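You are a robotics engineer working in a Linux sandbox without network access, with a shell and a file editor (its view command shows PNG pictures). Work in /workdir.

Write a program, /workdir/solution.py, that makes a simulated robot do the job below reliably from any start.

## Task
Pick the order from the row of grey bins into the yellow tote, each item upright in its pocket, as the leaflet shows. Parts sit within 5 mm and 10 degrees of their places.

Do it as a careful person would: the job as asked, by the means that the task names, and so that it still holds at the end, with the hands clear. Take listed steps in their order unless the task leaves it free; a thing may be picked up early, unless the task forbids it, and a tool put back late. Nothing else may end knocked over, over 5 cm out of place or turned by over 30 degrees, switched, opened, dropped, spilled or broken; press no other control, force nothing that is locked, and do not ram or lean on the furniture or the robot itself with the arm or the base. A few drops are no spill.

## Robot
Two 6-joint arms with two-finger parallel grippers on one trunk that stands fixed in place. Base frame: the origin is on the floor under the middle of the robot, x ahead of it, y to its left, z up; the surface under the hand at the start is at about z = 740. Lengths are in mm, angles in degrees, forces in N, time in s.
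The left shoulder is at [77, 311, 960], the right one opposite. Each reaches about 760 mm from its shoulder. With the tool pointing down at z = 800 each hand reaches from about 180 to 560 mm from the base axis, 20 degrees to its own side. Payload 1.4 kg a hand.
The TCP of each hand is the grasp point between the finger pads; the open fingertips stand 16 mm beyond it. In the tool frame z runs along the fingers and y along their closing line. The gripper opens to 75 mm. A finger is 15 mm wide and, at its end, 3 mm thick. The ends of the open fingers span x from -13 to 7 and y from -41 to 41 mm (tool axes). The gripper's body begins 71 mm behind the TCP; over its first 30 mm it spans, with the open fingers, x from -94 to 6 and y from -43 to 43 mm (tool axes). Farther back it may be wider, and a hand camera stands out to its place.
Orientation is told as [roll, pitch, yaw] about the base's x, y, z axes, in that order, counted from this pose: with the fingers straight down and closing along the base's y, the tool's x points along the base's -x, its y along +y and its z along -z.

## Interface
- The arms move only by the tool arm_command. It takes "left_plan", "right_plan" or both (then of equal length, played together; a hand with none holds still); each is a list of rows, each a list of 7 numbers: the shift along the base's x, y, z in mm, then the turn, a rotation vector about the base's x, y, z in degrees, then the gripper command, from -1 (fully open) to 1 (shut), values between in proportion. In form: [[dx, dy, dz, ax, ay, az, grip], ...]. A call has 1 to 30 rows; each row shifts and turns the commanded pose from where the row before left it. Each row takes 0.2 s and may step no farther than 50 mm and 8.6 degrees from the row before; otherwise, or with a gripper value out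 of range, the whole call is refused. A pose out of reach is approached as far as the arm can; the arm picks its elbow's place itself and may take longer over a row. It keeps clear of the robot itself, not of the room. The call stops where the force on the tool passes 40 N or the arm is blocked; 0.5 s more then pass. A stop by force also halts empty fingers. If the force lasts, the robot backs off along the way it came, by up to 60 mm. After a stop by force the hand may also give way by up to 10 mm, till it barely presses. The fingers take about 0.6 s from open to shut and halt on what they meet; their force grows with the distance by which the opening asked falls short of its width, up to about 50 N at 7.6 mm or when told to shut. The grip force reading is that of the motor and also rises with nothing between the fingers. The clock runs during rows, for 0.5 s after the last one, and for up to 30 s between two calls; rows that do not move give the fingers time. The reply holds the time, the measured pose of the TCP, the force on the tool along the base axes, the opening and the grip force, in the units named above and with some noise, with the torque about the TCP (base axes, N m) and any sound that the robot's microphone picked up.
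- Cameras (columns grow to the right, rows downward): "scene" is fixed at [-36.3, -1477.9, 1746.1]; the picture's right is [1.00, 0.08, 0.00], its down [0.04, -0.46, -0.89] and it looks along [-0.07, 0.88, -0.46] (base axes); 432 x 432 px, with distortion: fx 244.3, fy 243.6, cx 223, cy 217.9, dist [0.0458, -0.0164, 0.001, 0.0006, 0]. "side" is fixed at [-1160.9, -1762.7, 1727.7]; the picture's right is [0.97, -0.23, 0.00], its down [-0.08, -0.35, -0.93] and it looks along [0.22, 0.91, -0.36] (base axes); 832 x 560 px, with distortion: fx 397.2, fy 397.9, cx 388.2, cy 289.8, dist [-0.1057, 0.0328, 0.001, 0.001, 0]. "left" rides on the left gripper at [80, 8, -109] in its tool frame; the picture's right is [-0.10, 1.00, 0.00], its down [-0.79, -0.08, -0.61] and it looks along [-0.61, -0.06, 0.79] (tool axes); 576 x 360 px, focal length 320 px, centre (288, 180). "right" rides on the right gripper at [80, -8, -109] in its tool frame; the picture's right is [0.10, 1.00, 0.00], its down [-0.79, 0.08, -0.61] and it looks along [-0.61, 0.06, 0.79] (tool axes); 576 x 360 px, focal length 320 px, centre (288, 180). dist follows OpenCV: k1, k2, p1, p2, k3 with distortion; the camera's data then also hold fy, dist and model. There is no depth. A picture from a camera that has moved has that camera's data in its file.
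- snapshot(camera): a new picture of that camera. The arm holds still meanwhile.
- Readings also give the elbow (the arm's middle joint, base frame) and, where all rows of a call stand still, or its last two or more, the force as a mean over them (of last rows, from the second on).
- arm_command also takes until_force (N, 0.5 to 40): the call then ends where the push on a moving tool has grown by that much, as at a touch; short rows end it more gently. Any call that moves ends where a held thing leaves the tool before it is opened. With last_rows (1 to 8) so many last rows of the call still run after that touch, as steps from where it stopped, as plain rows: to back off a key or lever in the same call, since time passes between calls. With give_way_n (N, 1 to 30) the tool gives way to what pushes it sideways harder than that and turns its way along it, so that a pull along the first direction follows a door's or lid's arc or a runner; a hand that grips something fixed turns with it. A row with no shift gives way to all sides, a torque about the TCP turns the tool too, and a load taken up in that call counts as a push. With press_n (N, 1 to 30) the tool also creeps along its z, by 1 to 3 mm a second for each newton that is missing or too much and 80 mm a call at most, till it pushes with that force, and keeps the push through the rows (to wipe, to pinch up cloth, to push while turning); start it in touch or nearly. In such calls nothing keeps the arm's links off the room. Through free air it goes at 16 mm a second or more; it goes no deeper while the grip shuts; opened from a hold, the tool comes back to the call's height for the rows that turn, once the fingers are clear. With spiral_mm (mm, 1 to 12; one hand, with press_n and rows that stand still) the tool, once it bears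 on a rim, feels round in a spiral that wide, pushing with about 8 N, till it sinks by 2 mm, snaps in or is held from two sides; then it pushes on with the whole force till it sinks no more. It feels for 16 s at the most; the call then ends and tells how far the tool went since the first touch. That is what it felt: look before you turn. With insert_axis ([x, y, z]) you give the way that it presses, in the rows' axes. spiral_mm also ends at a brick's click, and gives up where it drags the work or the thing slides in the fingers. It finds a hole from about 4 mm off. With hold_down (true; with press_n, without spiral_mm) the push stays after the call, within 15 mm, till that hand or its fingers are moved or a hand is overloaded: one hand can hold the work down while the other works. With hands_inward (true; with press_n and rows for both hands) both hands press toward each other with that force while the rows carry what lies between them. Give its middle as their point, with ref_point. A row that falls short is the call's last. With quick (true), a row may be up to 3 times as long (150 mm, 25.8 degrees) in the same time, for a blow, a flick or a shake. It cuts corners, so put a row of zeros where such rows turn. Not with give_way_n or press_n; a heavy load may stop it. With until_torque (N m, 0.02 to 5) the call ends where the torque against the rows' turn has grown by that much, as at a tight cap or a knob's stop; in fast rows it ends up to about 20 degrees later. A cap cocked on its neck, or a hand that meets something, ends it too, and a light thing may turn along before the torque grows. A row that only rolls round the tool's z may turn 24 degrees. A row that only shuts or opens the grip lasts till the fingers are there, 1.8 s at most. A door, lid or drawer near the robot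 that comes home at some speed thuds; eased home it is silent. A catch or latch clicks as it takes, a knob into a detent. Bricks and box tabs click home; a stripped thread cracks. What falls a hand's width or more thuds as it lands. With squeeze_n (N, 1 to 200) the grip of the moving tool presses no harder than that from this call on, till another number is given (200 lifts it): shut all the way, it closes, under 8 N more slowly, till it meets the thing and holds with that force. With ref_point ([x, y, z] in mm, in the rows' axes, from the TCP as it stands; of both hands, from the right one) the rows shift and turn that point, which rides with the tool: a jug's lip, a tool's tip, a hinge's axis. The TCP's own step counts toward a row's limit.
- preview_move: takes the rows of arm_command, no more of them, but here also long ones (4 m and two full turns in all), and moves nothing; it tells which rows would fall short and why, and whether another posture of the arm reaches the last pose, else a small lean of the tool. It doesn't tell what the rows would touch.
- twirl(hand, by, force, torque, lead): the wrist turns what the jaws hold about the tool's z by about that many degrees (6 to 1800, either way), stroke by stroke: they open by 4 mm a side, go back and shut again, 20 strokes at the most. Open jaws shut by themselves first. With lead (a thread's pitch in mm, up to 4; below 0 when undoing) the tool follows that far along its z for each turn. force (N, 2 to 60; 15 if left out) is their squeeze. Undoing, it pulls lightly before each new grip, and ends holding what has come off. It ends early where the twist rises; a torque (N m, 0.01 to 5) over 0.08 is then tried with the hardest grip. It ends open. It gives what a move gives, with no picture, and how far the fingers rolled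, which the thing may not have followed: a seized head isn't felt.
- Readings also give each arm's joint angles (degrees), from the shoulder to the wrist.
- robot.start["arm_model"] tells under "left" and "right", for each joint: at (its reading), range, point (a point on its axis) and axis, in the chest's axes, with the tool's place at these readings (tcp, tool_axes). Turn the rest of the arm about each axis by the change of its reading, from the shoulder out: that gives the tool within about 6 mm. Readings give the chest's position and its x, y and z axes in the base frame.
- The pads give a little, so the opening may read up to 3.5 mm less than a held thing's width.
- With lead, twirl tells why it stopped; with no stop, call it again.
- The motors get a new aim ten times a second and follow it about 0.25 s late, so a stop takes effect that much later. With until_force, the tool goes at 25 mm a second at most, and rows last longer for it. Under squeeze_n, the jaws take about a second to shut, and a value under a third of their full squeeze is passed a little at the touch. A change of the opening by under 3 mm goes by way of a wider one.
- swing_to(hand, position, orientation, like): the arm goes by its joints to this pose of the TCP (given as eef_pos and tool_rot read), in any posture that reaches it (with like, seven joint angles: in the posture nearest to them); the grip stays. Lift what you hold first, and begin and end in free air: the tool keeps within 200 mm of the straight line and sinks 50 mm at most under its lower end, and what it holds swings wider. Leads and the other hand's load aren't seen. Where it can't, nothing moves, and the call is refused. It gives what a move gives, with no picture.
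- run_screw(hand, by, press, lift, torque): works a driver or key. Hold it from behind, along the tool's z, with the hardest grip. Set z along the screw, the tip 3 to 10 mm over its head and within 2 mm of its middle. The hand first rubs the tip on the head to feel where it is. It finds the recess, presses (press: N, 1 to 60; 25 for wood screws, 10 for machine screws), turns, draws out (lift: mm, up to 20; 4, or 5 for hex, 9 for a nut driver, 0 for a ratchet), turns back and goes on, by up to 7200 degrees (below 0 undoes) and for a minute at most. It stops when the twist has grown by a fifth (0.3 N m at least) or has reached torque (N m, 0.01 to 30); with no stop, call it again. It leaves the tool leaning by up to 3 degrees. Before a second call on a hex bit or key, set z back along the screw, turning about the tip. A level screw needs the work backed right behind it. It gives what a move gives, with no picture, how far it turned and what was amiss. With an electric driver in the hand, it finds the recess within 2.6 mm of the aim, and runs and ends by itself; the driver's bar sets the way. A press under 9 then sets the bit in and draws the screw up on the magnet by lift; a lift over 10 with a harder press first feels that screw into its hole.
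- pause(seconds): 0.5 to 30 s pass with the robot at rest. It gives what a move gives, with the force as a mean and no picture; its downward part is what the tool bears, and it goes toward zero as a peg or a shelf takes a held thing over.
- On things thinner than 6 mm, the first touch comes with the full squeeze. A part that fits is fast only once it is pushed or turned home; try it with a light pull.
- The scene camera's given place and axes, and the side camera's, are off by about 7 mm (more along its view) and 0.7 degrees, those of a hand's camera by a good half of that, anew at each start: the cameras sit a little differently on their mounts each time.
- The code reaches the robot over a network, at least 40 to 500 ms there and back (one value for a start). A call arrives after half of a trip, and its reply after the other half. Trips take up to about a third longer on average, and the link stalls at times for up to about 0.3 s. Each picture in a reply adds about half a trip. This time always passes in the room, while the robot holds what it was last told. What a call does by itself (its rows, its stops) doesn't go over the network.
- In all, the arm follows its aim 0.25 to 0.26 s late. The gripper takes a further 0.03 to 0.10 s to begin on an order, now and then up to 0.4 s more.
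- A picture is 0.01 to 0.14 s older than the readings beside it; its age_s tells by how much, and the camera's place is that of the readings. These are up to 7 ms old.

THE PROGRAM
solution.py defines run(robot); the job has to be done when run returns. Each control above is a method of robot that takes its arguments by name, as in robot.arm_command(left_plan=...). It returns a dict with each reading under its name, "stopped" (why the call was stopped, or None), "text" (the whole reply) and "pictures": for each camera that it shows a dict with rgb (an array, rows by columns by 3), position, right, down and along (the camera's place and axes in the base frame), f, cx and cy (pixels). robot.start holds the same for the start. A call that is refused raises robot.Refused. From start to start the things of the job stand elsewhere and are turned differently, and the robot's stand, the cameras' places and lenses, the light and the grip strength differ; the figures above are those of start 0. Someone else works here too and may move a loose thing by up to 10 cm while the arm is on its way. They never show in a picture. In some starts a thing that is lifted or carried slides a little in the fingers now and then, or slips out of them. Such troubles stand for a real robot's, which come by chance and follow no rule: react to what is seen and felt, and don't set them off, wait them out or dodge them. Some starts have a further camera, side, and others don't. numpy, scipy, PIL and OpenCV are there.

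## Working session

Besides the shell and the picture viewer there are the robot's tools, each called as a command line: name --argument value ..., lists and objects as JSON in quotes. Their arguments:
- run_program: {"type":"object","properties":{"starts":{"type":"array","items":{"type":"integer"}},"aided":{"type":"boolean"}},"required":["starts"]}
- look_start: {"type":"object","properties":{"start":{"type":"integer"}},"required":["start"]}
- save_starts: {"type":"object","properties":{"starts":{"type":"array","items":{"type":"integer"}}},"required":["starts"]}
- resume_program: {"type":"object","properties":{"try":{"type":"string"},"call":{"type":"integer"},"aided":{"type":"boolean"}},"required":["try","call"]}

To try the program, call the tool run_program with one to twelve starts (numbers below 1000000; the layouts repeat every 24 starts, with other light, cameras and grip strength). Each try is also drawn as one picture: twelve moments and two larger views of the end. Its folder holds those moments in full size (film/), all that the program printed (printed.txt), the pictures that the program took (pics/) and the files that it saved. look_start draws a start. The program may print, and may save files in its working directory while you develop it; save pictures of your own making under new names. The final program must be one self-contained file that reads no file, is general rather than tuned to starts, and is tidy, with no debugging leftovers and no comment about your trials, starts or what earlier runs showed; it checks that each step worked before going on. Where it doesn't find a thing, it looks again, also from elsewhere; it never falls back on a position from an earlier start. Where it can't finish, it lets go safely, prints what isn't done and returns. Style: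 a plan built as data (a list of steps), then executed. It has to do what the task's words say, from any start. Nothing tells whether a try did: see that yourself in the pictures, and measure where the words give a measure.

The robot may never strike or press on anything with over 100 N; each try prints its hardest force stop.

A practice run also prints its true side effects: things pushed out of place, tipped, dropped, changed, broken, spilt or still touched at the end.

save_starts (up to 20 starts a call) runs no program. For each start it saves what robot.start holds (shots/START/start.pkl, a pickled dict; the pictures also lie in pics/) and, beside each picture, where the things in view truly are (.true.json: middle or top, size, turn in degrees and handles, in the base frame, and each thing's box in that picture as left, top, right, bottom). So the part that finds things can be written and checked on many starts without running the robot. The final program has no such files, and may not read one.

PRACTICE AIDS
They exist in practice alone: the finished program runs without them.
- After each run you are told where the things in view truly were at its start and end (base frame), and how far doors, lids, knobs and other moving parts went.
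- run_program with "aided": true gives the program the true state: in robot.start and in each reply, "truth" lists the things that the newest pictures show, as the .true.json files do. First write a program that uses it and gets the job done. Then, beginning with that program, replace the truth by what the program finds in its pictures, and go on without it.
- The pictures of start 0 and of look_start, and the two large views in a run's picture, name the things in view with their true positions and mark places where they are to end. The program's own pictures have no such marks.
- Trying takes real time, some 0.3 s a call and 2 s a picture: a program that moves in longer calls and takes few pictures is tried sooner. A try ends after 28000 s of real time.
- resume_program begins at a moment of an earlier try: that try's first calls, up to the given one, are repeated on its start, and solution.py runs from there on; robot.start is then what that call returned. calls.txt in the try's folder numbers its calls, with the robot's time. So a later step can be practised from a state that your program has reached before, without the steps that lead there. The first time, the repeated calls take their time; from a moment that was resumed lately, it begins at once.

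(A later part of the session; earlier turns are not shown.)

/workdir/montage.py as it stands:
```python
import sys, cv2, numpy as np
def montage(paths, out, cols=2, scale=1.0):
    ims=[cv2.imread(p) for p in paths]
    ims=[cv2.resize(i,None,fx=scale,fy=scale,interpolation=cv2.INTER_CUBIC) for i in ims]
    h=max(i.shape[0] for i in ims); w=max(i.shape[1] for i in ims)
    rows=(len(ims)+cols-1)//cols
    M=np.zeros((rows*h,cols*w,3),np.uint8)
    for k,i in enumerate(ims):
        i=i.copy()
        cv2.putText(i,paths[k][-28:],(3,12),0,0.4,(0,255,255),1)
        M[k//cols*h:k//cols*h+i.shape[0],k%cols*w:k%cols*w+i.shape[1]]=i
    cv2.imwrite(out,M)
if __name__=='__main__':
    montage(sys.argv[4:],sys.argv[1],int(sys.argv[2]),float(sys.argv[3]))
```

run_program --starts '[0,4,18]' --aided true

```text
start 0: the program ran to its end; ended at 68 s after 58 calls; force stops 0; side effects: none; picture: runs/005_start0/film.png
truly, at the start (base frame, mm): order tote middle [610.0, 66.0, 762.0], turned -83.0 degrees; mint tin middle [326.0, -31.0, 787.0], turned -96.0 degrees; mint tin middle [565.0, -242.0, 783.0], turned -82.0 degrees; vitamin jar middle [564.0, 345.0, 783.0], turned -173.0 degrees; crayon box middle [316.0, -231.0, 790.0], turned 10.0 degrees; crayon box middle [391.0, -429.0, 786.0], turned -121.0 degrees; vitamin jar middle [347.0, 346.0, 787.0], turned 60.0 degrees; vitamin jar middle [546.0, 427.0, 783.0], turned -144.0 degrees; mint tin middle [401.0, -114.0, 787.0], turned -22.0 degrees; fairy light box middle [413.0, 207.0, 789.0], turned 111.0 degrees; fairy light box middle [334.0, 103.0, 789.0], turned -95.0 degrees; liquorice tin middle [327.0, -117.0, 787.0], turned -135.0 degrees; zinc jar middle [329.0, 448.0, 787.0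], turned -73.0 degrees; third pick bin middle [361.0, -71.0, 772.0], turned -88.0 degrees; first pick bin middle [361.0, 405.0, 772.0], turned -94.0 degrees; fourth pick bin middle [365.0, -304.0, 772.0], turned -83.0 degrees
truly, at the end (base frame, mm): order tote middle [610.0, 66.0, 762.0], turned -83.0 degrees; mint tin middle [326.0, -31.0, 787.0], turned -96.0 degrees; mint tin middle [565.0, -242.0, 783.0], turned -82.0 degrees; vitamin jar middle [564.0, 345.0, 783.0], turned -173.0 degrees; crayon box middle [316.0, -231.0, 790.0], turned 10.0 degrees; crayon box middle [391.0, -429.0, 786.0], turned -121.0 degrees; vitamin jar middle [347.0, 346.0, 787.0], turned 60.0 degrees; vitamin jar middle [546.0, 427.0, 783.0], turned -144.0 degrees; mint tin middle [401.0, -114.0, 787.0], turned -22.0 degrees; fairy light box middle [413.0, 207.0, 789.0], turned 111.0 degrees; fairy light box middle [334.0, 103.0, 789.0], turned -95.0 degrees; bulb box middle [401.0, 101.0, 783.0], turned -93.0 degrees; second pick bin middle [372.0, 146.0, 772.0], turned -94.0 degrees; chalk box middle [404.0, -344.0, 786.0], turned -79.0 degrees; fourth pick bin middle [365.0, -304.0, 772.0], turned -83.0 degrees; third pick bin middle [361.0, -71.0, 772.0], turned -88.0 degrees
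 w 0.0  
right cmd [443.5 -44.8 960. ] err [-1.5 -1.7 -1.9] [-0.2  0.3  0.1] F [5.6, 4.2, 1.8] w 0.0  
right cmd [464.3 -31.  920. ] err [-3.7 -0.3  0.5] [-0.1  0.1  0.3] F [2.0, 0.7, 0.6] w 0.0  
right cmd [464.3 -31.  920. ] err [0.2 0.4 1.1] [ 0.3 -0.5 -0.4] F [-5.2, -3.9, -1.4] w 0.0  
right cmd [464.3 -31.  920. ] err [-1.8  0.3 -1.8] [-0.1  0.4  0.5] F [5.8, 4.5, 1.3] w 0.0  
right cmd [ 5.101e+02 -5.000e-01  9.000e+02] err [-2.1 -1.7 -3.3] [-0.3  0.3 -0.3] F [6.0, 3.7, 1.4] w 0.0  
right cmd [551.7  27.2 880. ] err [-0.  -1.1  0.1] [-0.1 -0.  -0.1] F [-0.3, -0.2, 1.0] w 38.1  
right cmd [560.   32.8 880. ] err [ 1.4 -0.4 -1. ] [-0.4  0.3 -0.2] F [5.9, 3.8, -0.1] w 38.1  
right cmd [560.   32.8 900. ] err [-0.9 -0.2 -3.4] [-0.4  0.3 -0.1] F [5.4, 2.1, 0.0] w 38.1  
right cmd [ 485.1  -17.1 1000. ] err [-0.7 -0.7  1.7] [ 0.1 -0.2  0.1] F [-5.0, -3.5, -2.7] w 0.0  
right cmd [ 485.1  -17.1 1000. ] err [-1.5 -1.  -0.8] [-0.4  0.5 -0. ] F [3.5, 2.8, 0.8] w 0.0  
right cmd [410.2 -67.  930. ] err [-0.7  1.1  0.5] [ 0.3 -0.3  0.2] F [-4.7, -3.8, -2.2] w 75.0  
right cmd [ 260 -450  980] err [-1.4  2.1 -0.5] [-0.3 -0.2 -0.3] F [-1.4, 1.0, -0.7] w 75.0  
left cmd [444.4 136.5 930. ] err [ 8.  -2.4  0.8] [-0.9 -2.1 -0.1] F [-7.6, 3.0, -3.5] w 75.0  
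left cmd [444.4 136.5 930. ] err [10.3 -3.2  1.6] [-1.2 -2.4 -0.1] F [-7.1, 2.9, -1.9] w 0.0  
left cmd [398.4 156.  960. ] err [-2.4  1.1  0.2] [ 0.1  0.5 -0.2] F [4.2, -1.3, 2.2] w 0.0  
left cmd [472.  124.7 960. ] err [ 1.1 -2.   0.8] [ 0.   0.1 -0.2] F [5.3, -1.9, 1.3] w 0.0  
left cmd [499.6 113.  920. ] err [ 1.7 -2.   0.5] [-0.1 -0.2 -0.1] F [-5.8, 2.6, -1.4] w 0.0  
left cmd [499.6 113.  920. ] err [-0.2 -1.4  0.2] [-0.1  0.  -0.3] F [-5.3, 0.8, -1.2] w 0.0  
left cmd [499.6 113.  920. ] err [ 0.5  0.3 -0.2] [ 0.1 -0.3  0.7] F [-4.2, 1.7, -1.6] w 0.0  
left cmd [527.2 101.2 900. ] err [-0.9 -0.1 -2.1] [ 0.2  0.5 -0.5] F [5.3, -2.6, 0.6] w 0.0  
left cmd [554.8  89.5 880. ] err [-0.6  0.3 -2.1] [ 0.2  0.5 -0.2] F [5.0, -2.3, 0.1] w 38.1  
left cmd [554.8  89.5 880. ] err [-1.6  0.1 -2.2] [ 0.3  0.5 -0.1] F [3.4, -2.3, -0.9] w 38.1  
left cmd [554.8  89.5 900. ] err [-1.8  1.  -1.7] [0.3 0.4 0. ] F [4.2, -2.0, -0.8] w 38.1  
left cmd [ 472.   124.7 1000. ] err [-2.9 -0.4 -1.6] [ 0.   0.1 -0.1] F [0.7, -0.8, -1.2] w 0.0  
left cmd [ 472.   124.7 1000. ] err [-2.3  0.3 -2.2] [0.1 0.3 0. ] F [3.9, -1.6, 0.9] w 0.0  
left cmd [444.4 136.5 930. ] err [ 3.4 -3.6 -1.4] [-0.7 -1.2 -0.2] F [2.8, -1.3, 0.5] w 74.8

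start 4: the program ran to its end; ended at 64 s after 58 calls; force stops 0; side effects: none; picture: runs/005_start4/film.png
truly, at the start (base frame, mm): order tote middle [531.0, -45.0, 762.0], turned 84.0 degrees; mint tin middle [290.0, -84.0, 787.0], turned -103.0 degrees; mint tin middle [347.0, -174.0, 787.0], turned -130.0 degrees; vitamin jar middle [446.0, 206.0, 783.0], turned 69.0 degrees; crayon box middle [351.0, -365.0, 790.0], turned -98.0 degrees; crayon box middle [265.0, -453.0, 790.0], turned -90.0 degrees; vitamin jar middle [549.0, 391.0, 783.0], turned 115.0 degrees; vitamin jar middle [566.0, 198.0, 783.0], turned 122.0 degrees; mint tin middle [543.0, -300.0, 783.0], turned -174.0 degrees; fairy light box middle [288.0, 95.0, 789.0], turned -69.0 degrees; fairy light box middle [468.0, 302.0, 785.0], turned 107.0 degrees; zinc jar middle [293.0, 381.0, 787.0], turned -70.0 degrees; liquorice tin middle [280.0, -169.0, 787.0], turned -143.0 degrees; third pick bin middle [319.0, -127.0, 772.0], turned -96.0 degrees; first pick bin middle [328.0, 340.0, 772.0], turned -90.0 degrees; fourth pick bin middle [318.0, -398.0, 772.0], turned -90.0 degrees
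truly, at the end (base frame, mm): order tote middle [531.0, -45.0, 762.0], turned 84.0 degrees; mint tin middle [290.0, -84.0, 787.0], turned -103.0 degrees; mint tin middle [347.0, -174.0, 787.0], turned -130.0 degrees; vitamin jar middle [446.0, 206.0, 783.0], turned 69.0 degrees; crayon box middle [351.0, -365.0, 790.0], turned -98.0 degrees; crayon box middle [265.0, -453.0, 790.0], turned -90.0 degrees; vitamin jar middle [549.0, 391.0, 783.0], turned 115.0 degrees; vitamin jar middle [566.0, 198.0, 783.0], turned 122.0 degrees; mint tin middle [543.0, -300.0, 783.0], turned -174.0 degrees; fairy light box middle [288.0, 95.0, 789.0], turned -69.0 degrees; fairy light box middle [468.0, 302.0, 785.0], turned 107.0 degrees; bulb box middle [355.0, 81.0, 783.0], turned -90.0 degrees; second pick bin middle [324.0, 126.0, 772.0], turned -92.0 degrees; chalk box middle [351.0, -442.0, 786.0], turned -86.0 degrees; fourth pick bin middle [318.0, -398.0, 772.0], turned -90.0 degrees; third pick bin middle [319.0, -127.0, 772.0], turned -96.0 degrees
3, -0.3] w 0.0  
right cmd [ 399.1 -116.4  960. ] err [-0.1  0.  -0.4] [-0.2 -0.1 -0.1] F [-0.7, -1.2, 0.5] w 0.0  
right cmd [ 425.5 -102.1  920. ] err [-0.7  0.2  0.3] [-0.1 -0.2 -0.1] F [-3.5, -3.0, -0.3] w 0.0  
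right cmd [ 425.5 -102.1  920. ] err [-0.3 -0.8 -2.1] [-0.2 -0.1 -0.2] F [4.0, 2.0, 0.6] w 0.0  
right cmd [ 425.5 -102.1  920. ] err [-0.5  0.9  0.1] [0.2 0.  0.6] F [-3.2, -2.1, -0.5] w 0.0  
right cmd [451.9 -87.8 900. ] err [-0.2 -1.2 -1. ] [-0.4  0.3 -0.2] F [1.9, 0.8, 0.0] w 0.0  
right cmd [478.2 -73.6 880. ] err [-1.3 -0.4 -2. ] [-0.3  0.2 -0.1] F [2.9, 1.2, -0.7] w 38.0  
right cmd [478.2 -73.6 880. ] err [-1.1 -1.6 -2.1] [-0.4  0.4 -0.3] F [2.4, 1.7, -0.9] w 38.0  
right cmd [478.2 -73.6 900. ] err [-1.3 -1.3 -2.8] [-0.4  0.5 -0.2] F [2.5, 2.7, -1.0] w 38.0  
right cmd [ 399.1 -116.4 1000. ] err [-0.6  1.7 -2.5] [ 0.  -0.1 -0. ] F [1.0, -0.4, -0.7] w 0.0  
right cmd [ 399.1 -116.4 1000. ] err [-1.3 -0.8 -0.9] [-0.3  0.5 -0.2] F [1.5, 2.0, 1.0] w 0.0  
right cmd [ 381.5 -125.9  930. ] err [-0.2  0.3  0.9] [ 0.3 -0.3 -0. ] F [-3.4, -2.6, -0.7] w 74.6  
right cmd [ 260 -450  980] err [-1.5 -0.8  1.1] [-0.3 -0.2  0.2] F [-0.4, -0.3, -0.1] w 74.6  
left cmd [393.9  55.5 930. ] err [-0.7 -0.3 -0.3] [-0.   0.1 -0.1] F [2.9, -2.8, 0.4] w 75.0  
left cmd [393.9  55.5 930. ] err [-0.1 -0.3  0.7] [-0.1  0.1  0. ] F [0.6, -1.2, 1.2] w 0.0  
left cmd [345.5  90.9 960. ] err [-0.5 -0.6  0.2] [0.1 0.3 0.1] F [3.4, -2.7, 0.9] w 0.0  
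left cmd [410.   43.6 960. ] err [0.6 0.4 1.9] [ 0.1 -0.1  0.1] F [-4.4, 1.7, -0.9] w 0.0  
left cmd [434.2  25.9 920. ] err [-0.1  0.6  1.6] [0.2 0.1 0.1] F [-4.8, 3.9, -1.6] w 0.0  
left cmd [434.2  25.9 920. ] err [ 0.  -1.1 -0.4] [-0.1  0.2 -0.2] F [3.5, -2.4, 1.1] w 0.0  
left cmd [434.2  25.9 920. ] err [ 0.9 -0.1 -0.3] [ 0.3 -0.1  0.8] F [-1.4, 0.8, -1.8] w 0.0  
left cmd [458.4   8.2 900. ] err [-0.5 -0.3 -0.7] [-0.1  0.2 -0.3] F [-1.6, 1.0, -1.3] w 0.0  
left cmd [482.6  -9.5 880. ] err [-0.2  0.4 -1.2] [ 0.3  0.3 -0. ] F [1.4, -1.8, 0.4] w 38.0  
left cmd [482.6  -9.5 880. ] err [ 0.2  0.5 -1.8] [0.4 0.4 0.1] F [3.8, -3.2, 0.0] w 38.0  
left cmd [482.6  -9.5 900. ] err [ 0.2  0.1 -1.3] [0.4 0.1 0.2] F [3.0, -2.7, -0.9] w 38.0  
left cmd [ 410.    43.6 1000. ] err [ 1.3 -0.8 -0.3] [-0.2  0.2 -0. ] F [-0.1, -0.8, -1.9] w 0.0  
left cmd [ 410.    43.6 1000. ] err [-0.2  0.1 -0.9] [0.4 0.2 0.3] F [2.5, -1.4, 0.8] w 0.0  
left cmd [393.9  55.5 930. ] err [ 0.1 -0.9  1.4] [-0.2  0.   0. ] F [-0.1, 0.5, 1.1] w 74.8

start 18: the program ran to its end; ended at 70 s after 58 calls; force stops 0; side effects: none; picture: runs/005_start18/film.png
truly, at the start (base frame, mm): order tote middle [503.0, -90.0, 762.0], turned -93.0 degrees; mint tin middle [238.0, -147.0, 787.0], turned -92.0 degrees; mint tin middle [312.0, -225.0, 787.0], turned -119.0 degrees; vitamin jar middle [284.0, 244.0, 787.0], turned 11.0 degrees; crayon box middle [353.0, -510.0, 790.0], turned 175.0 degrees; crayon box middle [363.0, -334.0, 786.0], turned 23.0 degrees; vitamin jar middle [440.0, 450.0, 783.0], turned -19.0 degrees; vitamin jar middle [475.0, 327.0, 783.0], turned 45.0 degrees; mint tin middle [307.0, -141.0, 787.0], turned -37.0 degrees; fairy light box middle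 [474.0, 151.0, 785.0], turned 156.0 degrees; fairy light box middle [297.0, 102.0, 789.0], turned -18.0 degrees; zinc jar middle [259.0, 317.0, 787.0], turned -67.0 degrees; liquorice tin middle [245.0, -232.0, 787.0], turned -132.0 degrees; third pick bin middle [276.0, -184.0, 772.0], turned -85.0 degrees; first pick bin middle [295.0, 277.0, 772.0], turned -88.0 degrees; bulb box middle [307.0, 5.0, 783.0], turned -93.0 degrees
truly, at the end (base frame, mm): order tote middle [503.0, -90.0, 762.0], turned -93.0 degrees; mint tin middle [238.0, -147.0, 787.0], turned -92.0 degrees; mint tin middle [312.0, -225.0, 787.0], turned -119.0 degrees; vitamin jar middle [284.0, 244.0, 787.0], turned 11.0 degrees; crayon box middle [353.0, -510.0, 790.0], turned 175.0 degrees; crayon box middle [363.0, -334.0, 786.0], turned 23.0 degrees; vitamin jar middle [440.0, 450.0, 783.0], turned -19.0 degrees; vitamin jar middle [475.0, 327.0, 783.0], turned 45.0 degrees; mint tin middle [307.0, -141.0, 787.0], turned -37.0 degrees; fairy light box middle [474.0, 151.0, 785.0], turned 156.0 degrees; fairy light box middle [297.0, 102.0, 789.0], turned -18.0 degrees; bulb box middle [307.0, 5.0, 783.0], turned -93.0 degrees; second pick bin middle [278.0, 50.0, 772.0], turned -95.0 degrees; fourth pick bin middle [383.0, -480.0, 772.0], turned -85.0 degrees; chalk box middle [419.0, -521.0, 786.0], turned -81.0 degrees; third pick bin middle [276.0, -184.0, 772.0], turned -85.0 degrees
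.0  
right cmd [ 367.5 -154.3  960. ] err [0.7 1.8 1.3] [ 0.   0.2 -0.1] F [-3.1, -1.3, -1.3] w 0.0  
right cmd [ 394.6 -141.4  920. ] err [-0.9  1.   2.1] [ 0.   0.2 -0. ] F [-3.4, -1.6, -0.3] w 0.0  
right cmd [ 394.6 -141.4  920. ] err [ 1.4 -0.2  0.1] [-0.4 -0.1 -0.6] F [2.7, 0.6, 0.7] w 0.0  
right cmd [ 394.6 -141.4  920. ] err [ 0.8  0.7 -0.1] [0.2 0.1 0.5] F [-0.7, -1.3, -0.4] w 0.0  
right cmd [ 421.7 -128.6  900. ] err [ 0.8 -0.8 -1.2] [-0.4  0.2 -0.3] F [1.4, 2.0, 0.6] w 0.0  
right cmd [ 448.8 -115.7  880. ] err [-0.4  0.   1.2] [-0.4  0.2 -0.1] F [0.7, 0.2, 0.4] w 38.0  
right cmd [ 448.8 -115.7  880. ] err [-1.  -1.3 -0.6] [-0.4  0.4 -0.2] F [2.8, 1.6, -0.1] w 38.0  
right cmd [ 448.8 -115.7  900. ] err [-0.4 -1.3 -1.3] [-0.2  0.5  0. ] F [2.7, 2.7, 0.2] w 38.0  
right cmd [ 367.5 -154.3 1000. ] err [-1.7  1.5  0.8] [-0.   0.   0.1] F [0.2, -0.7, -1.4] w 0.0  
right cmd [ 367.5 -154.3 1000. ] err [-1.5  0.7  0. ] [-0.2  0.3  0.1] F [2.3, 1.2, 0.9] w 0.0  
right cmd [ 349.4 -162.8  930. ] err [0.8 1.1 0.5] [ 0.3 -0.2  0. ] F [-4.0, -2.2, -1.7] w 74.9  
right cmd [ 260 -450  980] err [-0.1  1.6  0.4] [-0.4 -0.3 -0.1] F [-1.9, 1.9, -0.6] w 74.9  
left cmd [375.4  22.3 930. ] err [-0.3 -0.6  1.8] [-0.3 -0.2  0.2] F [-4.3, 3.9, -1.5] w 74.9  
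left cmd [375.4  22.3 930. ] err [-0.9  0.5  0.3] [0.  0.  0.2] F [0.8, 0.2, -0.6] w 0.0  
left cmd [330.4  62.  960. ] err [-1.   0.8 -0.5] [0.2 0.2 0.1] F [2.9, -2.2, 1.0] w 0.0  
left cmd [390.4   9.1 960. ] err [-0.8  1.6 -0.4] [-0.   0.1  0.1] F [-3.9, 3.2, -2.1] w 0.0  
left cmd [412.9 -10.7 920. ] err [-3.5  1.1  0.6] [-0.1  0.1 -0.1] F [-4.8, 3.4, -1.1] w 0.0  
left cmd [412.9 -10.7 920. ] err [-1.6 -1.3  0.6] [-0.1 -0.2 -0.3] F [-3.8, 3.8, -1.5] w 0.0  
left cmd [412.9 -10.7 920. ] err [1.3 1.4 0.3] [ 0.2 -0.1  0.3] F [-4.3, 4.1, -1.5] w 0.0  
left cmd [435.4 -30.5 900. ] err [-1.4  0.4 -1.9] [ 0.2  0.5 -0.4] F [1.9, -2.2, 0.5] w 0.0  
left cmd [458.  -50.4 880. ] err [-1.1  1.2 -2.5] [ 0.1  0.3 -0.2] F [3.8, -3.6, 0.4] w 38.0  
left cmd [458.  -50.4 880. ] err [-0.7  1.2 -1.9] [ 0.1  0.4 -0.1] F [3.3, -4.2, 0.0] w 38.0  
left cmd [458.  -50.4 900. ] err [-0.2  0.6 -1.9] [ 0.2  0.5 -0.2] F [3.1, -2.5, 0.3] w 38.0  
left cmd [ 390.4    9.1 1000. ] err [-1.9  0.2 -4.1] [-0.1 -0.2 -0.2] F [0.3, 0.3, -1.1] w 0.0  
left cmd [ 390.4    9.1 1000. ] err [-1.6  1.2 -3.1] [ 0.1  0.3 -0.1] F [2.3, -2.1, 0.8] w 0.0  
left cmd [375.4  22.3 930. ] err [ 2.3  0.6 -1.4] [-0.1 -0.1 -0. ] F [-5.5, 3.6, -1.3] w 74.9
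```

```bash
cd /workdir; ls runs/005_start4/ ; ls runs/005_start4/pics | grep png | tr '\n' ' '; python3 montage.py tmp/m1.png 3 0.85 $(ls runs/005_start4/pics/*right.png | sed -n '2,4p;6,7p;9,14p') $(ls runs/005_start4/pics/*left.png | sed -n '3p')
```

```text
calls.txt
film
film.png
log.pkl
pics
printed.txt
solution.py
000_left.png 000_right.png 000_scene.png 000_side.png 003_right.png 006_right.png 008_right.png 010_right.png 013_right.png 015_right.png 017_right.png 020_right.png 022_right.png 024_right.png 027_right.png 029_right.png 031_right.png 034_right.png 038_left.png 040_left.png 042_left.png 045_left.png 047_left.png 049_left.png 052_left.png 054_left.png 056_left.png 059_left.png 061_left.png 063_left.png 066_left.png 068_left.png 
```

View /workdir/tmp/m1.png

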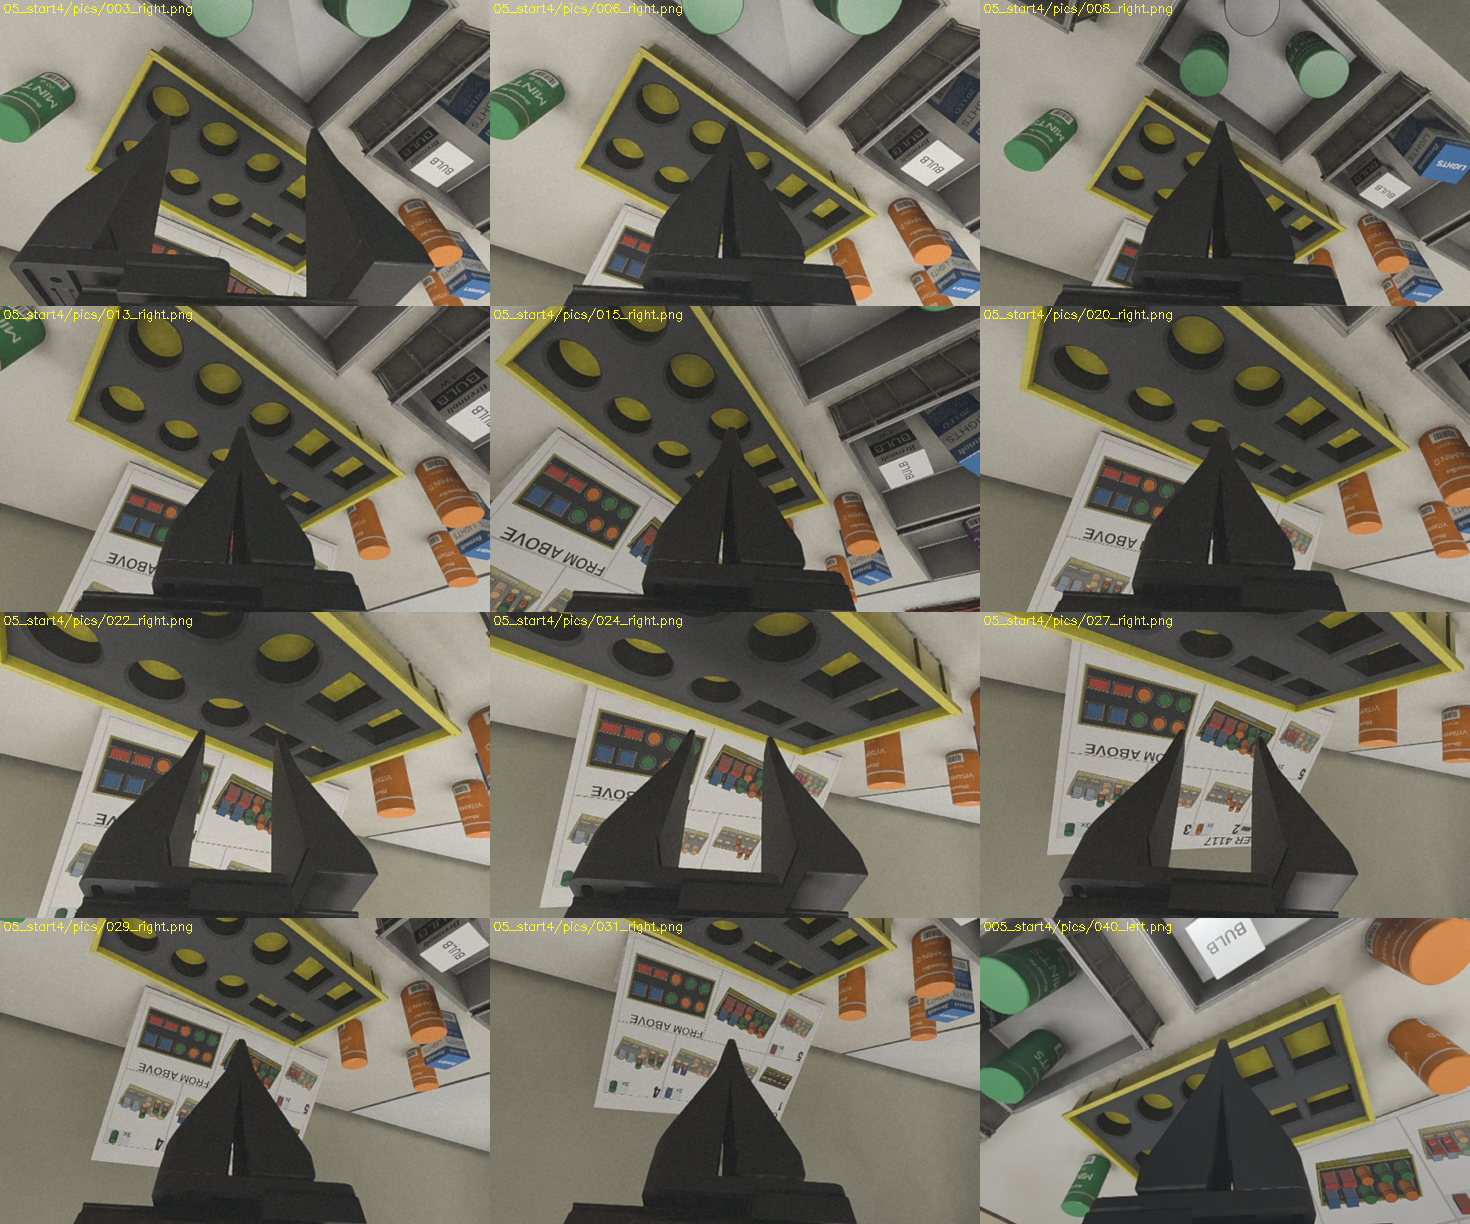

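```bash
cd /workdir; python3 - <<'E'
import cv2,numpy as np
im=cv2.imread('runs/003_start0/pics/013_right.png')[0:200,100:576]
im=np.clip(im.astype(float)*1.8,0,255).astype(np.uint8)
im2=cv2.imread('runs/005_start4/pics/015_right.png')[0:260,0:476]
im2=np.clip(im2.astype(float)*1.5,0,255).astype(np.uint8)
cv2.imwrite('tmp/m1.png',cv2.resize(np.vstack([im,im2]),None,fx=3,fy=3,interpolation=cv2.INTER_CUBIC))
E
```

```text
(no output)
```

View /workdir/tmp/m1.png

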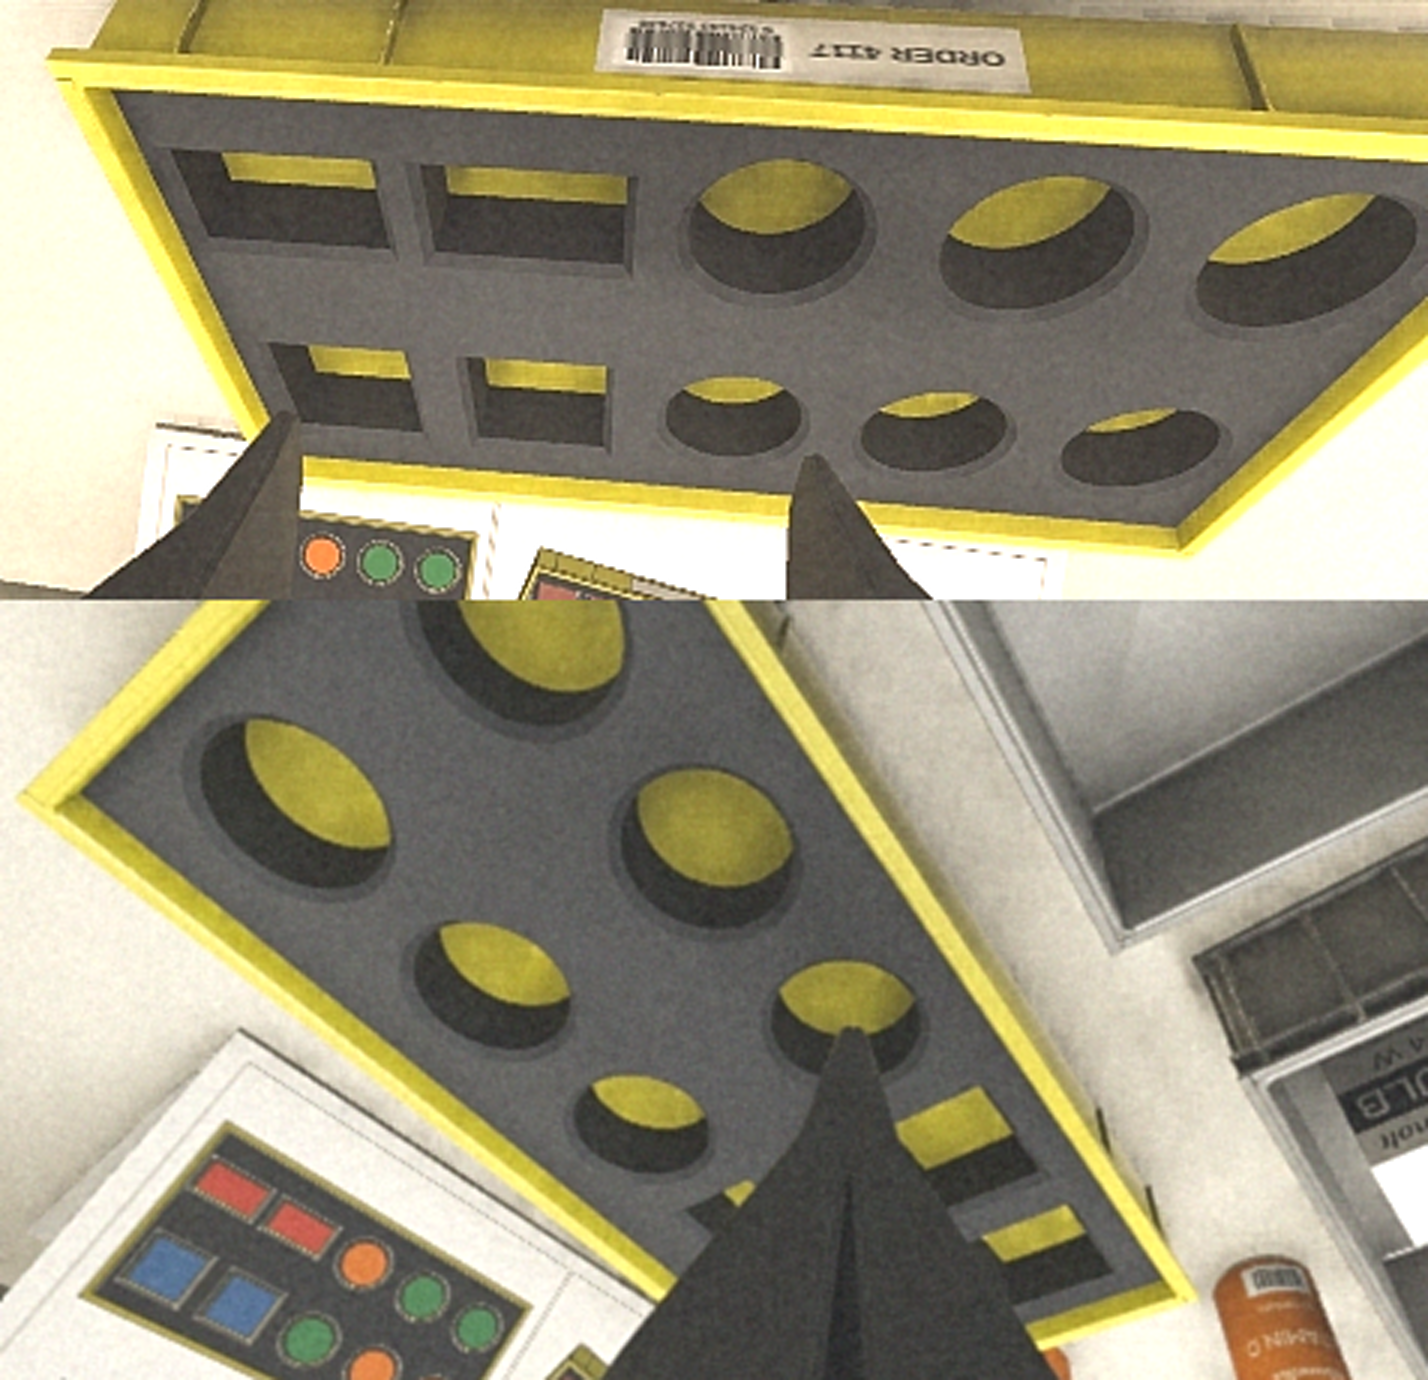

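```bash
cd /workdir; cat > t1.py <<'E'
import cv2,numpy as np,json
from scipy.spatial.transform import Rotation as Rot
im=cv2.imread('runs/003_start0/pics/002_right.png'); j=json.load(open('runs/003_start0/pics/002_right.json'))
K=np.array([[320.5,0,287.5],[0,320.5,179.5],[0,0,1]])
# tote frame: u along long side (toward robot's right when normal), v away from the robot
P=np.array([[179.5,-93,44],[-179.5,-93,44],[-179.5,93,44],[179.5,93,44]],float)
px=np.array([[226.2,95.4],[560.8,96.9],[485.4,203.1],[245.4,199.2]])
ok,rv,tv=cv2.solvePnP(P,px,K,None,flags=cv2.SOLVEPNP_IPPE)
rv,tv=cv2.solvePnPRefineLM(P,px,K,None,rv,tv)
R=cv2.Rodrigues(rv)[0]; C=-R.T@tv.ravel()
Rt=Rot.from_euler('z',-83,degrees=True).as_matrix()
print(Rt@C+[610,66,740], j['position'], Rot.from_matrix((R@Rt.T).T@np.array([j['right'],j['down'],j['along']])).as_rotvec(degrees=True))
out=[]
for z in (44,30):
    u,v=np.meshgrid(np.arange(-190,190,.3),np.arange(100,-100,-.3))
    q=(np.stack([u,v,np.full_like(u,z)],-1)@R.T+tv.ravel())@K.T
    o=cv2.remap(im,(q[...,0]/q[...,2]).astype('f4'),(q[...,1]/q[...,2]).astype('f4'),cv2.INTER_CUBIC)
    o=np.clip(o*1.8,0,255).astype('u1')
    for a in range(-180,181,20): cv2.line(o,(int((a+190)/.3),0),(int((a+190)/.3),o.shape[0]),(255,0,0) if a else (0,0,255),1)
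    for a in range(-80,81,20): cv2.line(o,(0,int((100-a)/.3)),(o.shape[1],int((100-a)/.3)),(255,0,0) if a else (0,0,255),1)
    out.append(o)
cv2.imwrite('tmp/m1.png',out[1])
E
python3 t1.py
```

```text
[1576.63957717    8.86311501 4955.50974814] [327.0, -65.1, 1088.2] [-22.07473531  55.04370272  -0.58688939]
```

View /workdir/tmp/m1.png

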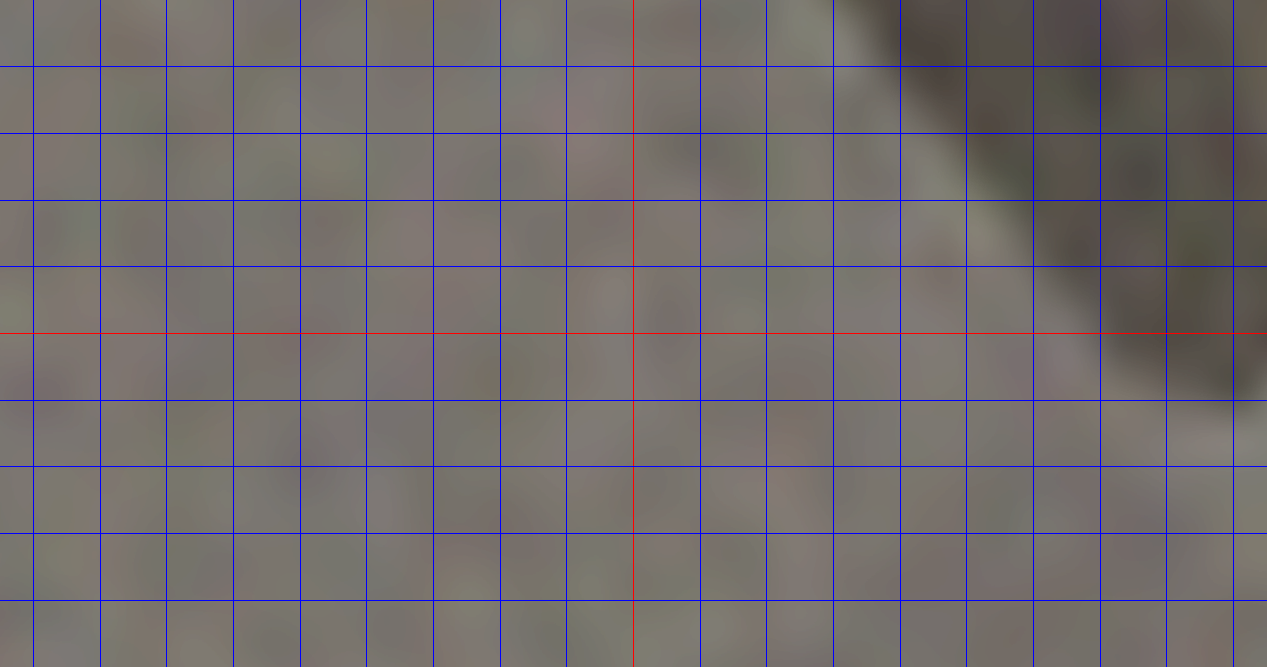

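```bash
cd /workdir; python3 - <<'E'
s=open('t1.py').read()
s=s.replace("ok,rv,tv=cv2.solvePnP(P,px,K,None,flags=cv2.SOLVEPNP_IPPE)\nrv,tv=cv2.solvePnPRefineLM(P,px,K,None,rv,tv)","""Rt=Rot.from_euler('z',-83,degrees=True).as_matrix()
R0=np.array([j['right'],j['down'],j['along']])@Rt; t0=-R0@(Rt.T@(np.array(j['position'])-[610,66,740]))
ok,rv,tv=cv2.solvePnP(P,px,K,None,cv2.Rodrigues(R0)[0],t0.reshape(3,1),True)
print(cv2.projectPoints(P,rv,tv,K,None)[0].reshape(-1,2)-px)""")
open('t1.py','w').write(s)
E
python3 t1.py
```

```text
[[-0.20201352  0.01874357]
 [ 0.26725896 -0.31964249]
 [-0.70928395  0.40377013]
 [ 0.62482797  0.02173591]]
[ 328.92018085  -63.25116096 1087.55764501] [327.0, -65.1, 1088.2] [-2.98920574  1.21603105 -0.14153814]
```

View /workdir/tmp/m1.png

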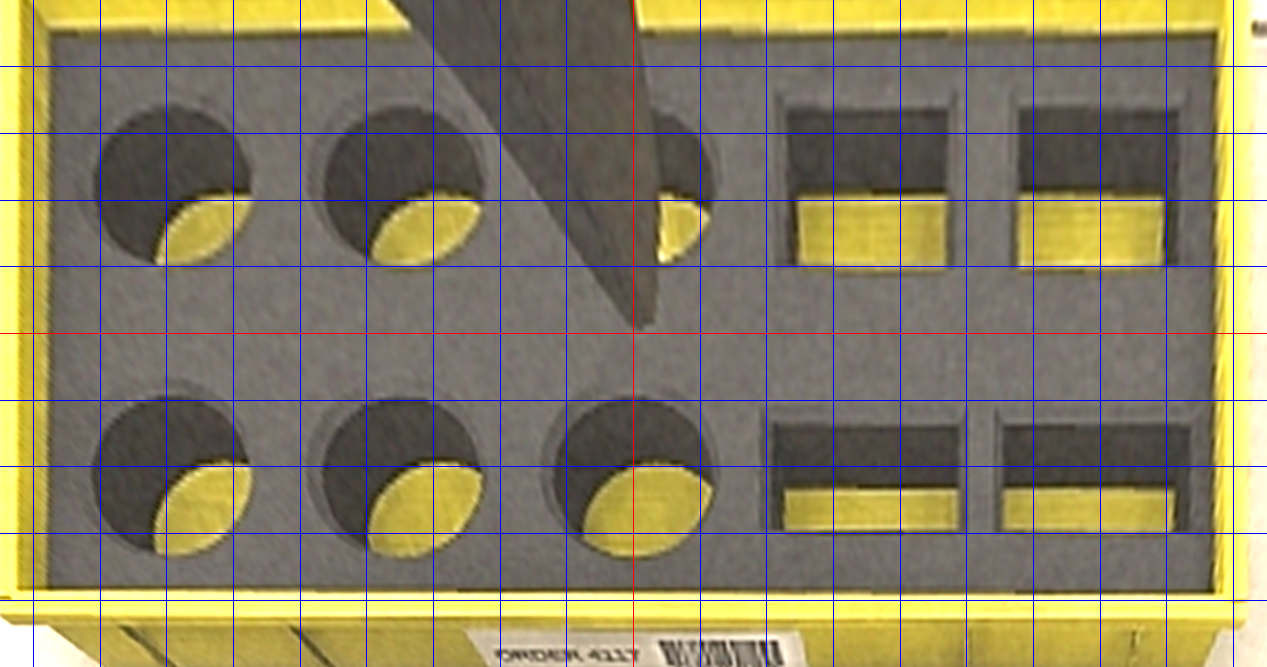

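```bash
cd /workdir; cat > vis.py <<'E'
import numpy as np, cv2
from scipy.spatial.transform import Rotation as Rot
from scipy.ndimage import map_coordinates
def rotv(w): return cv2.Rodrigues(np.asarray(w,float))[0]
def rz(a):
    c,s=np.cos(np.radians(a)),np.sin(np.radians(a)); return np.array([[c,-s,0],[s,c,0],[0,0,1.]])
class Cam:
    def __init__(s,C,R,f=320.5,cx=287.5,cy=179.5): s.C=np.array(C,float); s.R=np.array(R,float); s.f=f; s.cx=cx; s.cy=cy
    @staticmethod
    def of(p):
        R=np.array([p['right'],p['down'],p['along']]); U,_,V=np.linalg.svd(R)
        return Cam(p['position'],U@V,p['f'],p['cx']-.5,p['cy']-.5)
    def px(s,P):
        q=(P-s.C)@s.R.T; z=np.maximum(q[...,2],1.)
        return np.stack([s.f*q[...,0]/z+s.cx,s.f*q[...,1]/z+s.cy],-1)
    def moved(s,d): return Cam(s.C+d[:3],s.R@rotv(d[3:6]).T,s.f,s.cx,s.cy)
G=dict(px=69.,py=43.5,r=24.,sq=24.,ra=28.,rb=16.,zc=30.,ch=4.,zt=34.,zf=4.,ix=174.5,iy=88.,ox=179.5,oy=93.,zr=44.)
def outline(kind,g,n=10):
    if kind=='o':
        a=np.arange(4*n)*np.pi/2/n; N=np.c_[np.cos(a),np.sin(a)]; return N*g['r'],N
    hx,hy=(g['sq'],g['sq']) if kind=='s' else (g['ra'],g['rb'])
    return rect(hx,hy,n,n,.8)
def rect(hx,hy,nx,ny,k=.97):
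    tx=np.linspace(-k,k,nx); ty=np.linspace(-k,k,ny); P=[];N=[]
    for s in(1,-1):
        P+=[np.c_[tx*hx,np.full(nx,s*hy)],np.c_[np.full(ny,s*hx),ty*hy]]; N+=[np.tile([0,s],(nx,1)),np.tile([s,0],(ny,1))]
    return np.vstack(P),np.vstack(N).astype(float)
def sdf(kind,g,q):
    if kind=='o': return np.hypot(q[:,0],q[:,1])-g['r']
    hx,hy=(g['sq'],g['sq']) if kind=='s' else (g['ra'],g['rb'])
    return np.maximum(abs(q[:,0])-hx,abs(q[:,1])-hy)
def atz(C,P,z): return (P+(C-P)*((z-P[:,2])/(C[2]-P[:,2]))[:,None])[:,:2]
def tote_edges(C,g=G):
    """points, normals pointing from yellow to other, keep mask, group"""
    Ps=[];Ns=[];Ks=[];Gs=[]
    def add(P,z,N,K,gr): Ps.append(np.c_[P,np.full(len(P),z)]);Ns.append(np.c_[N,np.zeros(len(P))]);Ks.append(K);Gs.append(np.full(len(P),gr))
    def over(P3):
        q=atz(C,P3,g['zr']); return (abs(q[:,0])<g['ix']-3)&(abs(q[:,1])<g['iy']-3)
    for i in range(5):
        for j in(-1,1):
            kind='o' if i<3 else 's' if j>0 else 'r'; c=np.array([(i-2)*g['px'],j*g['py']])
            P,N=outline(kind,g)
            B=np.c_[P+c,np.full(len(P),g['zf'])]
            add(P+c,g['zf'],N,(sdf(kind,g,atz(C,B,g['zc'])-c)<-2)&(sdf(kind,g,atz(C,B,g['zt'])-c)<g['ch']-2)&over(B),0)
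            T=np.c_[P+c,np.full(len(P),g['zc'])]
            add(P+c,g['zc'],N,(sdf(kind,g,atz(C,T,g['zf'])-c)<-2)&(sdf(kind,g,atz(C,T,g['zt'])-c)<g['ch'])&over(T),1)
            T=np.c_[P+c+N*g['ch'],np.full(len(P),g['zt'])]
            add(P+c+N*g['ch'],g['zt'],N,(sdf(kind,g,atz(C,T,g['zf'])-c)<-2)&(sdf(kind,g,atz(C,T,g['zc'])-c)<0)&over(T),2)
    P,N=rect(g['ix'],g['iy'],60,30); near=((C[:2]-P)*N).sum(1)>0
    add(P,g['zr'],-N,near,3); add(P,g['zt'],-N,~near&(((C[:2]-P)*N).sum(1)<-10),4)
    P,N=rect(g['ox'],g['oy'],60,30); near=((C[:2]-P)*N).sum(1)>-5
    add(P,g['zr'],N,~near,5)
    return np.vstack(Ps),np.vstack(Ns),np.concatenate(Ks),np.concatenate(Gs)
def balance(rgb):
    im=cv2.GaussianBlur(rgb.astype('f4'),(0,0),.6); s=im[::4,::4].reshape(-1,3); s=s[s.sum(1)>120]
    w=np.ones(3)
    for th in(.35,.15,.08):
        t=s/w; m=(t.max(1)-t.min(1))/t.max(1)<th
        if m.sum()>50: w=np.median(s[m]/s[m].mean(1,keepdims=True),0)
    return im/w.astype('f4')
def yellow(im):
    r,g,b=im[...,0],im[...,1],im[...,2]
    return np.clip(np.minimum(r,g)-b-1.0*np.maximum(abs(r-g)-.15*(r+g)/2,0),0,None)
def normals2d(cam,P,N):
    T=np.cross(N,[0,0,1.]); p=cam.px(P); t=cam.px(P+T*.1)-p; o=cam.px(P+N*.1)-p
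    n=np.c_[t[:,1],-t[:,0]]; n/=np.linalg.norm(n,axis=1,keepdims=True)+1e-12
    return p,n*np.sign((n*o).sum(1))[:,None]
def find_edges(F,p,n,rng,thr):
    t=np.arange(-rng-1,rng+1.01,.5)
    X=(p[:,None,:]+n[:,None,:]*t[None,:,None]).astype('f4')
    v=cv2.remap(F,X[...,0],X[...,1],cv2.INTER_LINEAR,borderMode=cv2.BORDER_REPLICATE)
    d=(v[:,:-2]-v[:,2:]); t=t[1:-1]
    k=np.clip(np.argmax(d*(1-.5*(t/(rng+1))**2),1),1,len(t)-2); i=np.arange(len(p))
    a,b,c=d[i,k-1],d[i,k],d[i,k+1]
    off=t[k]+.5*np.clip(.5*(a-c)/np.minimum(a-2*b+c,-1e-6),-1,1)
    ok=(b>thr)&(b>=a*.97)&(b>=c*.97)&(p[:,0]>2)&(p[:,0]<F.shape[1]-3)&(p[:,1]>2)&(p[:,1]<F.shape[0]-3)
    return off,ok
def fit_cam(cam,F,g=G,ranges=(10,7,5,3,2,2)):
    for rng in ranges:
        P,N,K,_=tote_edges(cam.C,g); idx=np.flatnonzero(K); P,N=P[K],N[K]
        p,n=normals2d(cam,P,N); off,ok=find_edges(F,p,n,rng,5)
        P,n,tg,idx=P[ok],n[ok],(p+n*off[:,None])[ok],idx[ok]
        for it in range(4):
            r=((cam.px(P)-tg)*n).sum(1)
            J=np.stack([(((cam.moved(np.eye(6)[k]*e).px(P)-tg)*n).sum(1)-r)/e for k,e in enumerate([.01]*3+[1e-5]*3)],1)
            w=1/(1+(r/(.25*rng))**2)**2
            H=J.T@(J*w[:,None])+np.diag([1e-2]*3+[1]*3)
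            cam=cam.moved(-np.linalg.solve(H,J.T@(w*r)))
    r=((cam.px(P)-tg)*n).sum(1)
    return cam,dict(idx=idx,n=n,tg=tg,r=r,H=H)
def coarse(cam,F,g=G):
    P,N,K,_=tote_edges(cam.C,g); P,N=P[K],N[K]; best=(-1e9,)
    Fb=cv2.GaussianBlur(np.sqrt(F),(0,0),2.); gx=cv2.Sobel(Fb,-1,1,0); gy=cv2.Sobel(Fb,-1,0,1)
    for c in np.arange(-6,6.1,2):
      for a in np.arange(-7,7.1,.7):
        for b in np.arange(-7,7.1,.7):
            k=Cam(cam.C,rotv(np.radians([a,b,c]))@cam.R,cam.f,cam.cx,cam.cy)
            if a==-7 and b==-7: _,n=normals2d(cam,P,N)
            p=np.rint(k.px(P)).astype(int); m=(p[:,0]>=0)&(p[:,0]<576)&(p[:,1]>=0)&(p[:,1]<360); p=p[m]
            sc=-(gx[p[:,1],p[:,0]]*n[m,0]+gy[p[:,1],p[:,0]]*n[m,1]).sum()
            if sc>best[0]: best=(sc,k)
    return best[1]
E
cat > t2.py <<'E'
from vis import *
import pickle,sys
out=[]
for run in ['005_start0','005_start4','005_start18']:
    L=pickle.load(open(f'runs/{run}/log.pkl','rb'))
    T=[t for l in L for t in l['truth'] if t['name']=='order tote'][0]; Rt=rz(T['yaw']); c=np.array([*T['centre'][:2],740])
    for l in L:
        if l['kind']!='snap': continue
        pic=l['pictures'][l['hand']]; rd=Cam.of(pic)
        cam=Cam(Rt.T@(rd.C-c),rd.R@Rt); F=yellow(balance(pic['rgb']))
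        cam,info=fit_cam(coarse(cam,F),F)
        out.append(dict(run=run,l=l,cam=cam,info=info,Rt=Rt,c=c,rd=rd))
        print(run,l['hand'][0],len(info['r']),np.round(np.median(abs(info['r'])),2),np.round(Rt@cam.C+c-rd.C,1),np.round(Rot.from_matrix(Rt@cam.R.T@rd.R).as_rotvec(degrees=True),1)) if run=='005_start4' else None
pickle.dump(out,open('tmp/fits.pkl','wb'))
E
time python3 t2.py
```

```text
005_start4 r 354 0.35 [-5.2  5.5 -0.2] [-3.   0.4 -2.4]
005_start4 r 334 0.32 [-3.4  7.3  5.2] [-3.1  1.2 -2.4]
005_start4 r 257 0.3 [-4.3  7.4  4.5] [-3.1  1.1 -2.4]
005_start4 r 408 0.31 [-4.8  5.8  6.7] [-3.   1.7 -2.8]
005_start4 r 394 0.38 [-6.   4.8  0.1] [-2.8  0.9 -2.7]
005_start4 r 331 0.31 [-7.3  6.5  5.7] [-3.7  1.5 -3. ]
005_start4 r 453 0.47 [-3.3  7.1  0.6] [-2.6  1.3 -2.4]
005_start4 r 352 0.42 [-5.7  4.4 -1.8] [-2.4  1.2 -2.8]
005_start4 r 285 0.4 [-4.6  2.3 -1.4] [-1.9  2.  -2.9]
005_start4 r 256 0.29 [-5.2  1.1 -0.6] [-1.6  2.6 -2.8]
005_start4 r 197 0.26 [-5.1  0.4 -2.4] [-1.   3.  -2.7]
005_start4 r 366 0.37 [-7.2  2.8  0.9] [-1.9  2.1 -3. ]
005_start4 r 212 0.27 [-6.2 -5.   2.1] [-1.   2.9 -2.3]
005_start4 r 360 0.36 [-5.2  5.9 -0.2] [-2.9  0.4 -2.4]
005_start4 l 308 0.36 [-7.1 -1.4 -9.7] [0.5 2.4 8.5]
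005_start4 l 332 0.32 [-7.  -6.2 -3.6] [1.1 2.9 8.7]
005_start4 l 247 0.28 [-7.8 -4.1 -6. ] [0.8 2.7 8.5]
005_start4 l 425 0.33 [-5.7 -2.5 -5.1] [-0.5  4.   8.2]
005_start4 l 402 0.36 [-5.7 -1.9 -5.7] [-0.4  3.9  8.2]
005_start4 l 441 0.45 [-1.8 -4.  -7.4] [-0.9  3.1  8. ]
005_start4 l 337 0.39 [-13.2   2.  -10. ] [-0.1  3.6  8.3]
005_start4 l 356 0.37 [-7.5 -2.6 -5.1] [-1.4  4.9  7.3]
005_start4 l 269 0.34 [-6.6 -1.7 -5.9] [-2.4  5.7  6.4]
005_start4 l 227 0.21 [-7.1  0.7 -4.7] [-3.3  6.6  5.2]
005_start4 l 165 0.07 [ 9.4 -2.4 -8.7] [-4.4  7.9  2.5]
005_start4 l 395 0.35 [-9.3 -3.7 -4.5] [-2.5  5.6  6.5]
005_start4 l 219 0.28 [-3.8  6.8 -0.8] [-4.   7.2  4. ]
005_start4 l 321 0.4 [-6.4  0.3 -9.1] [0.2 2.5 8.6]
real	0m13.302s
user	0m13.252s
sys	0m0.208s
```

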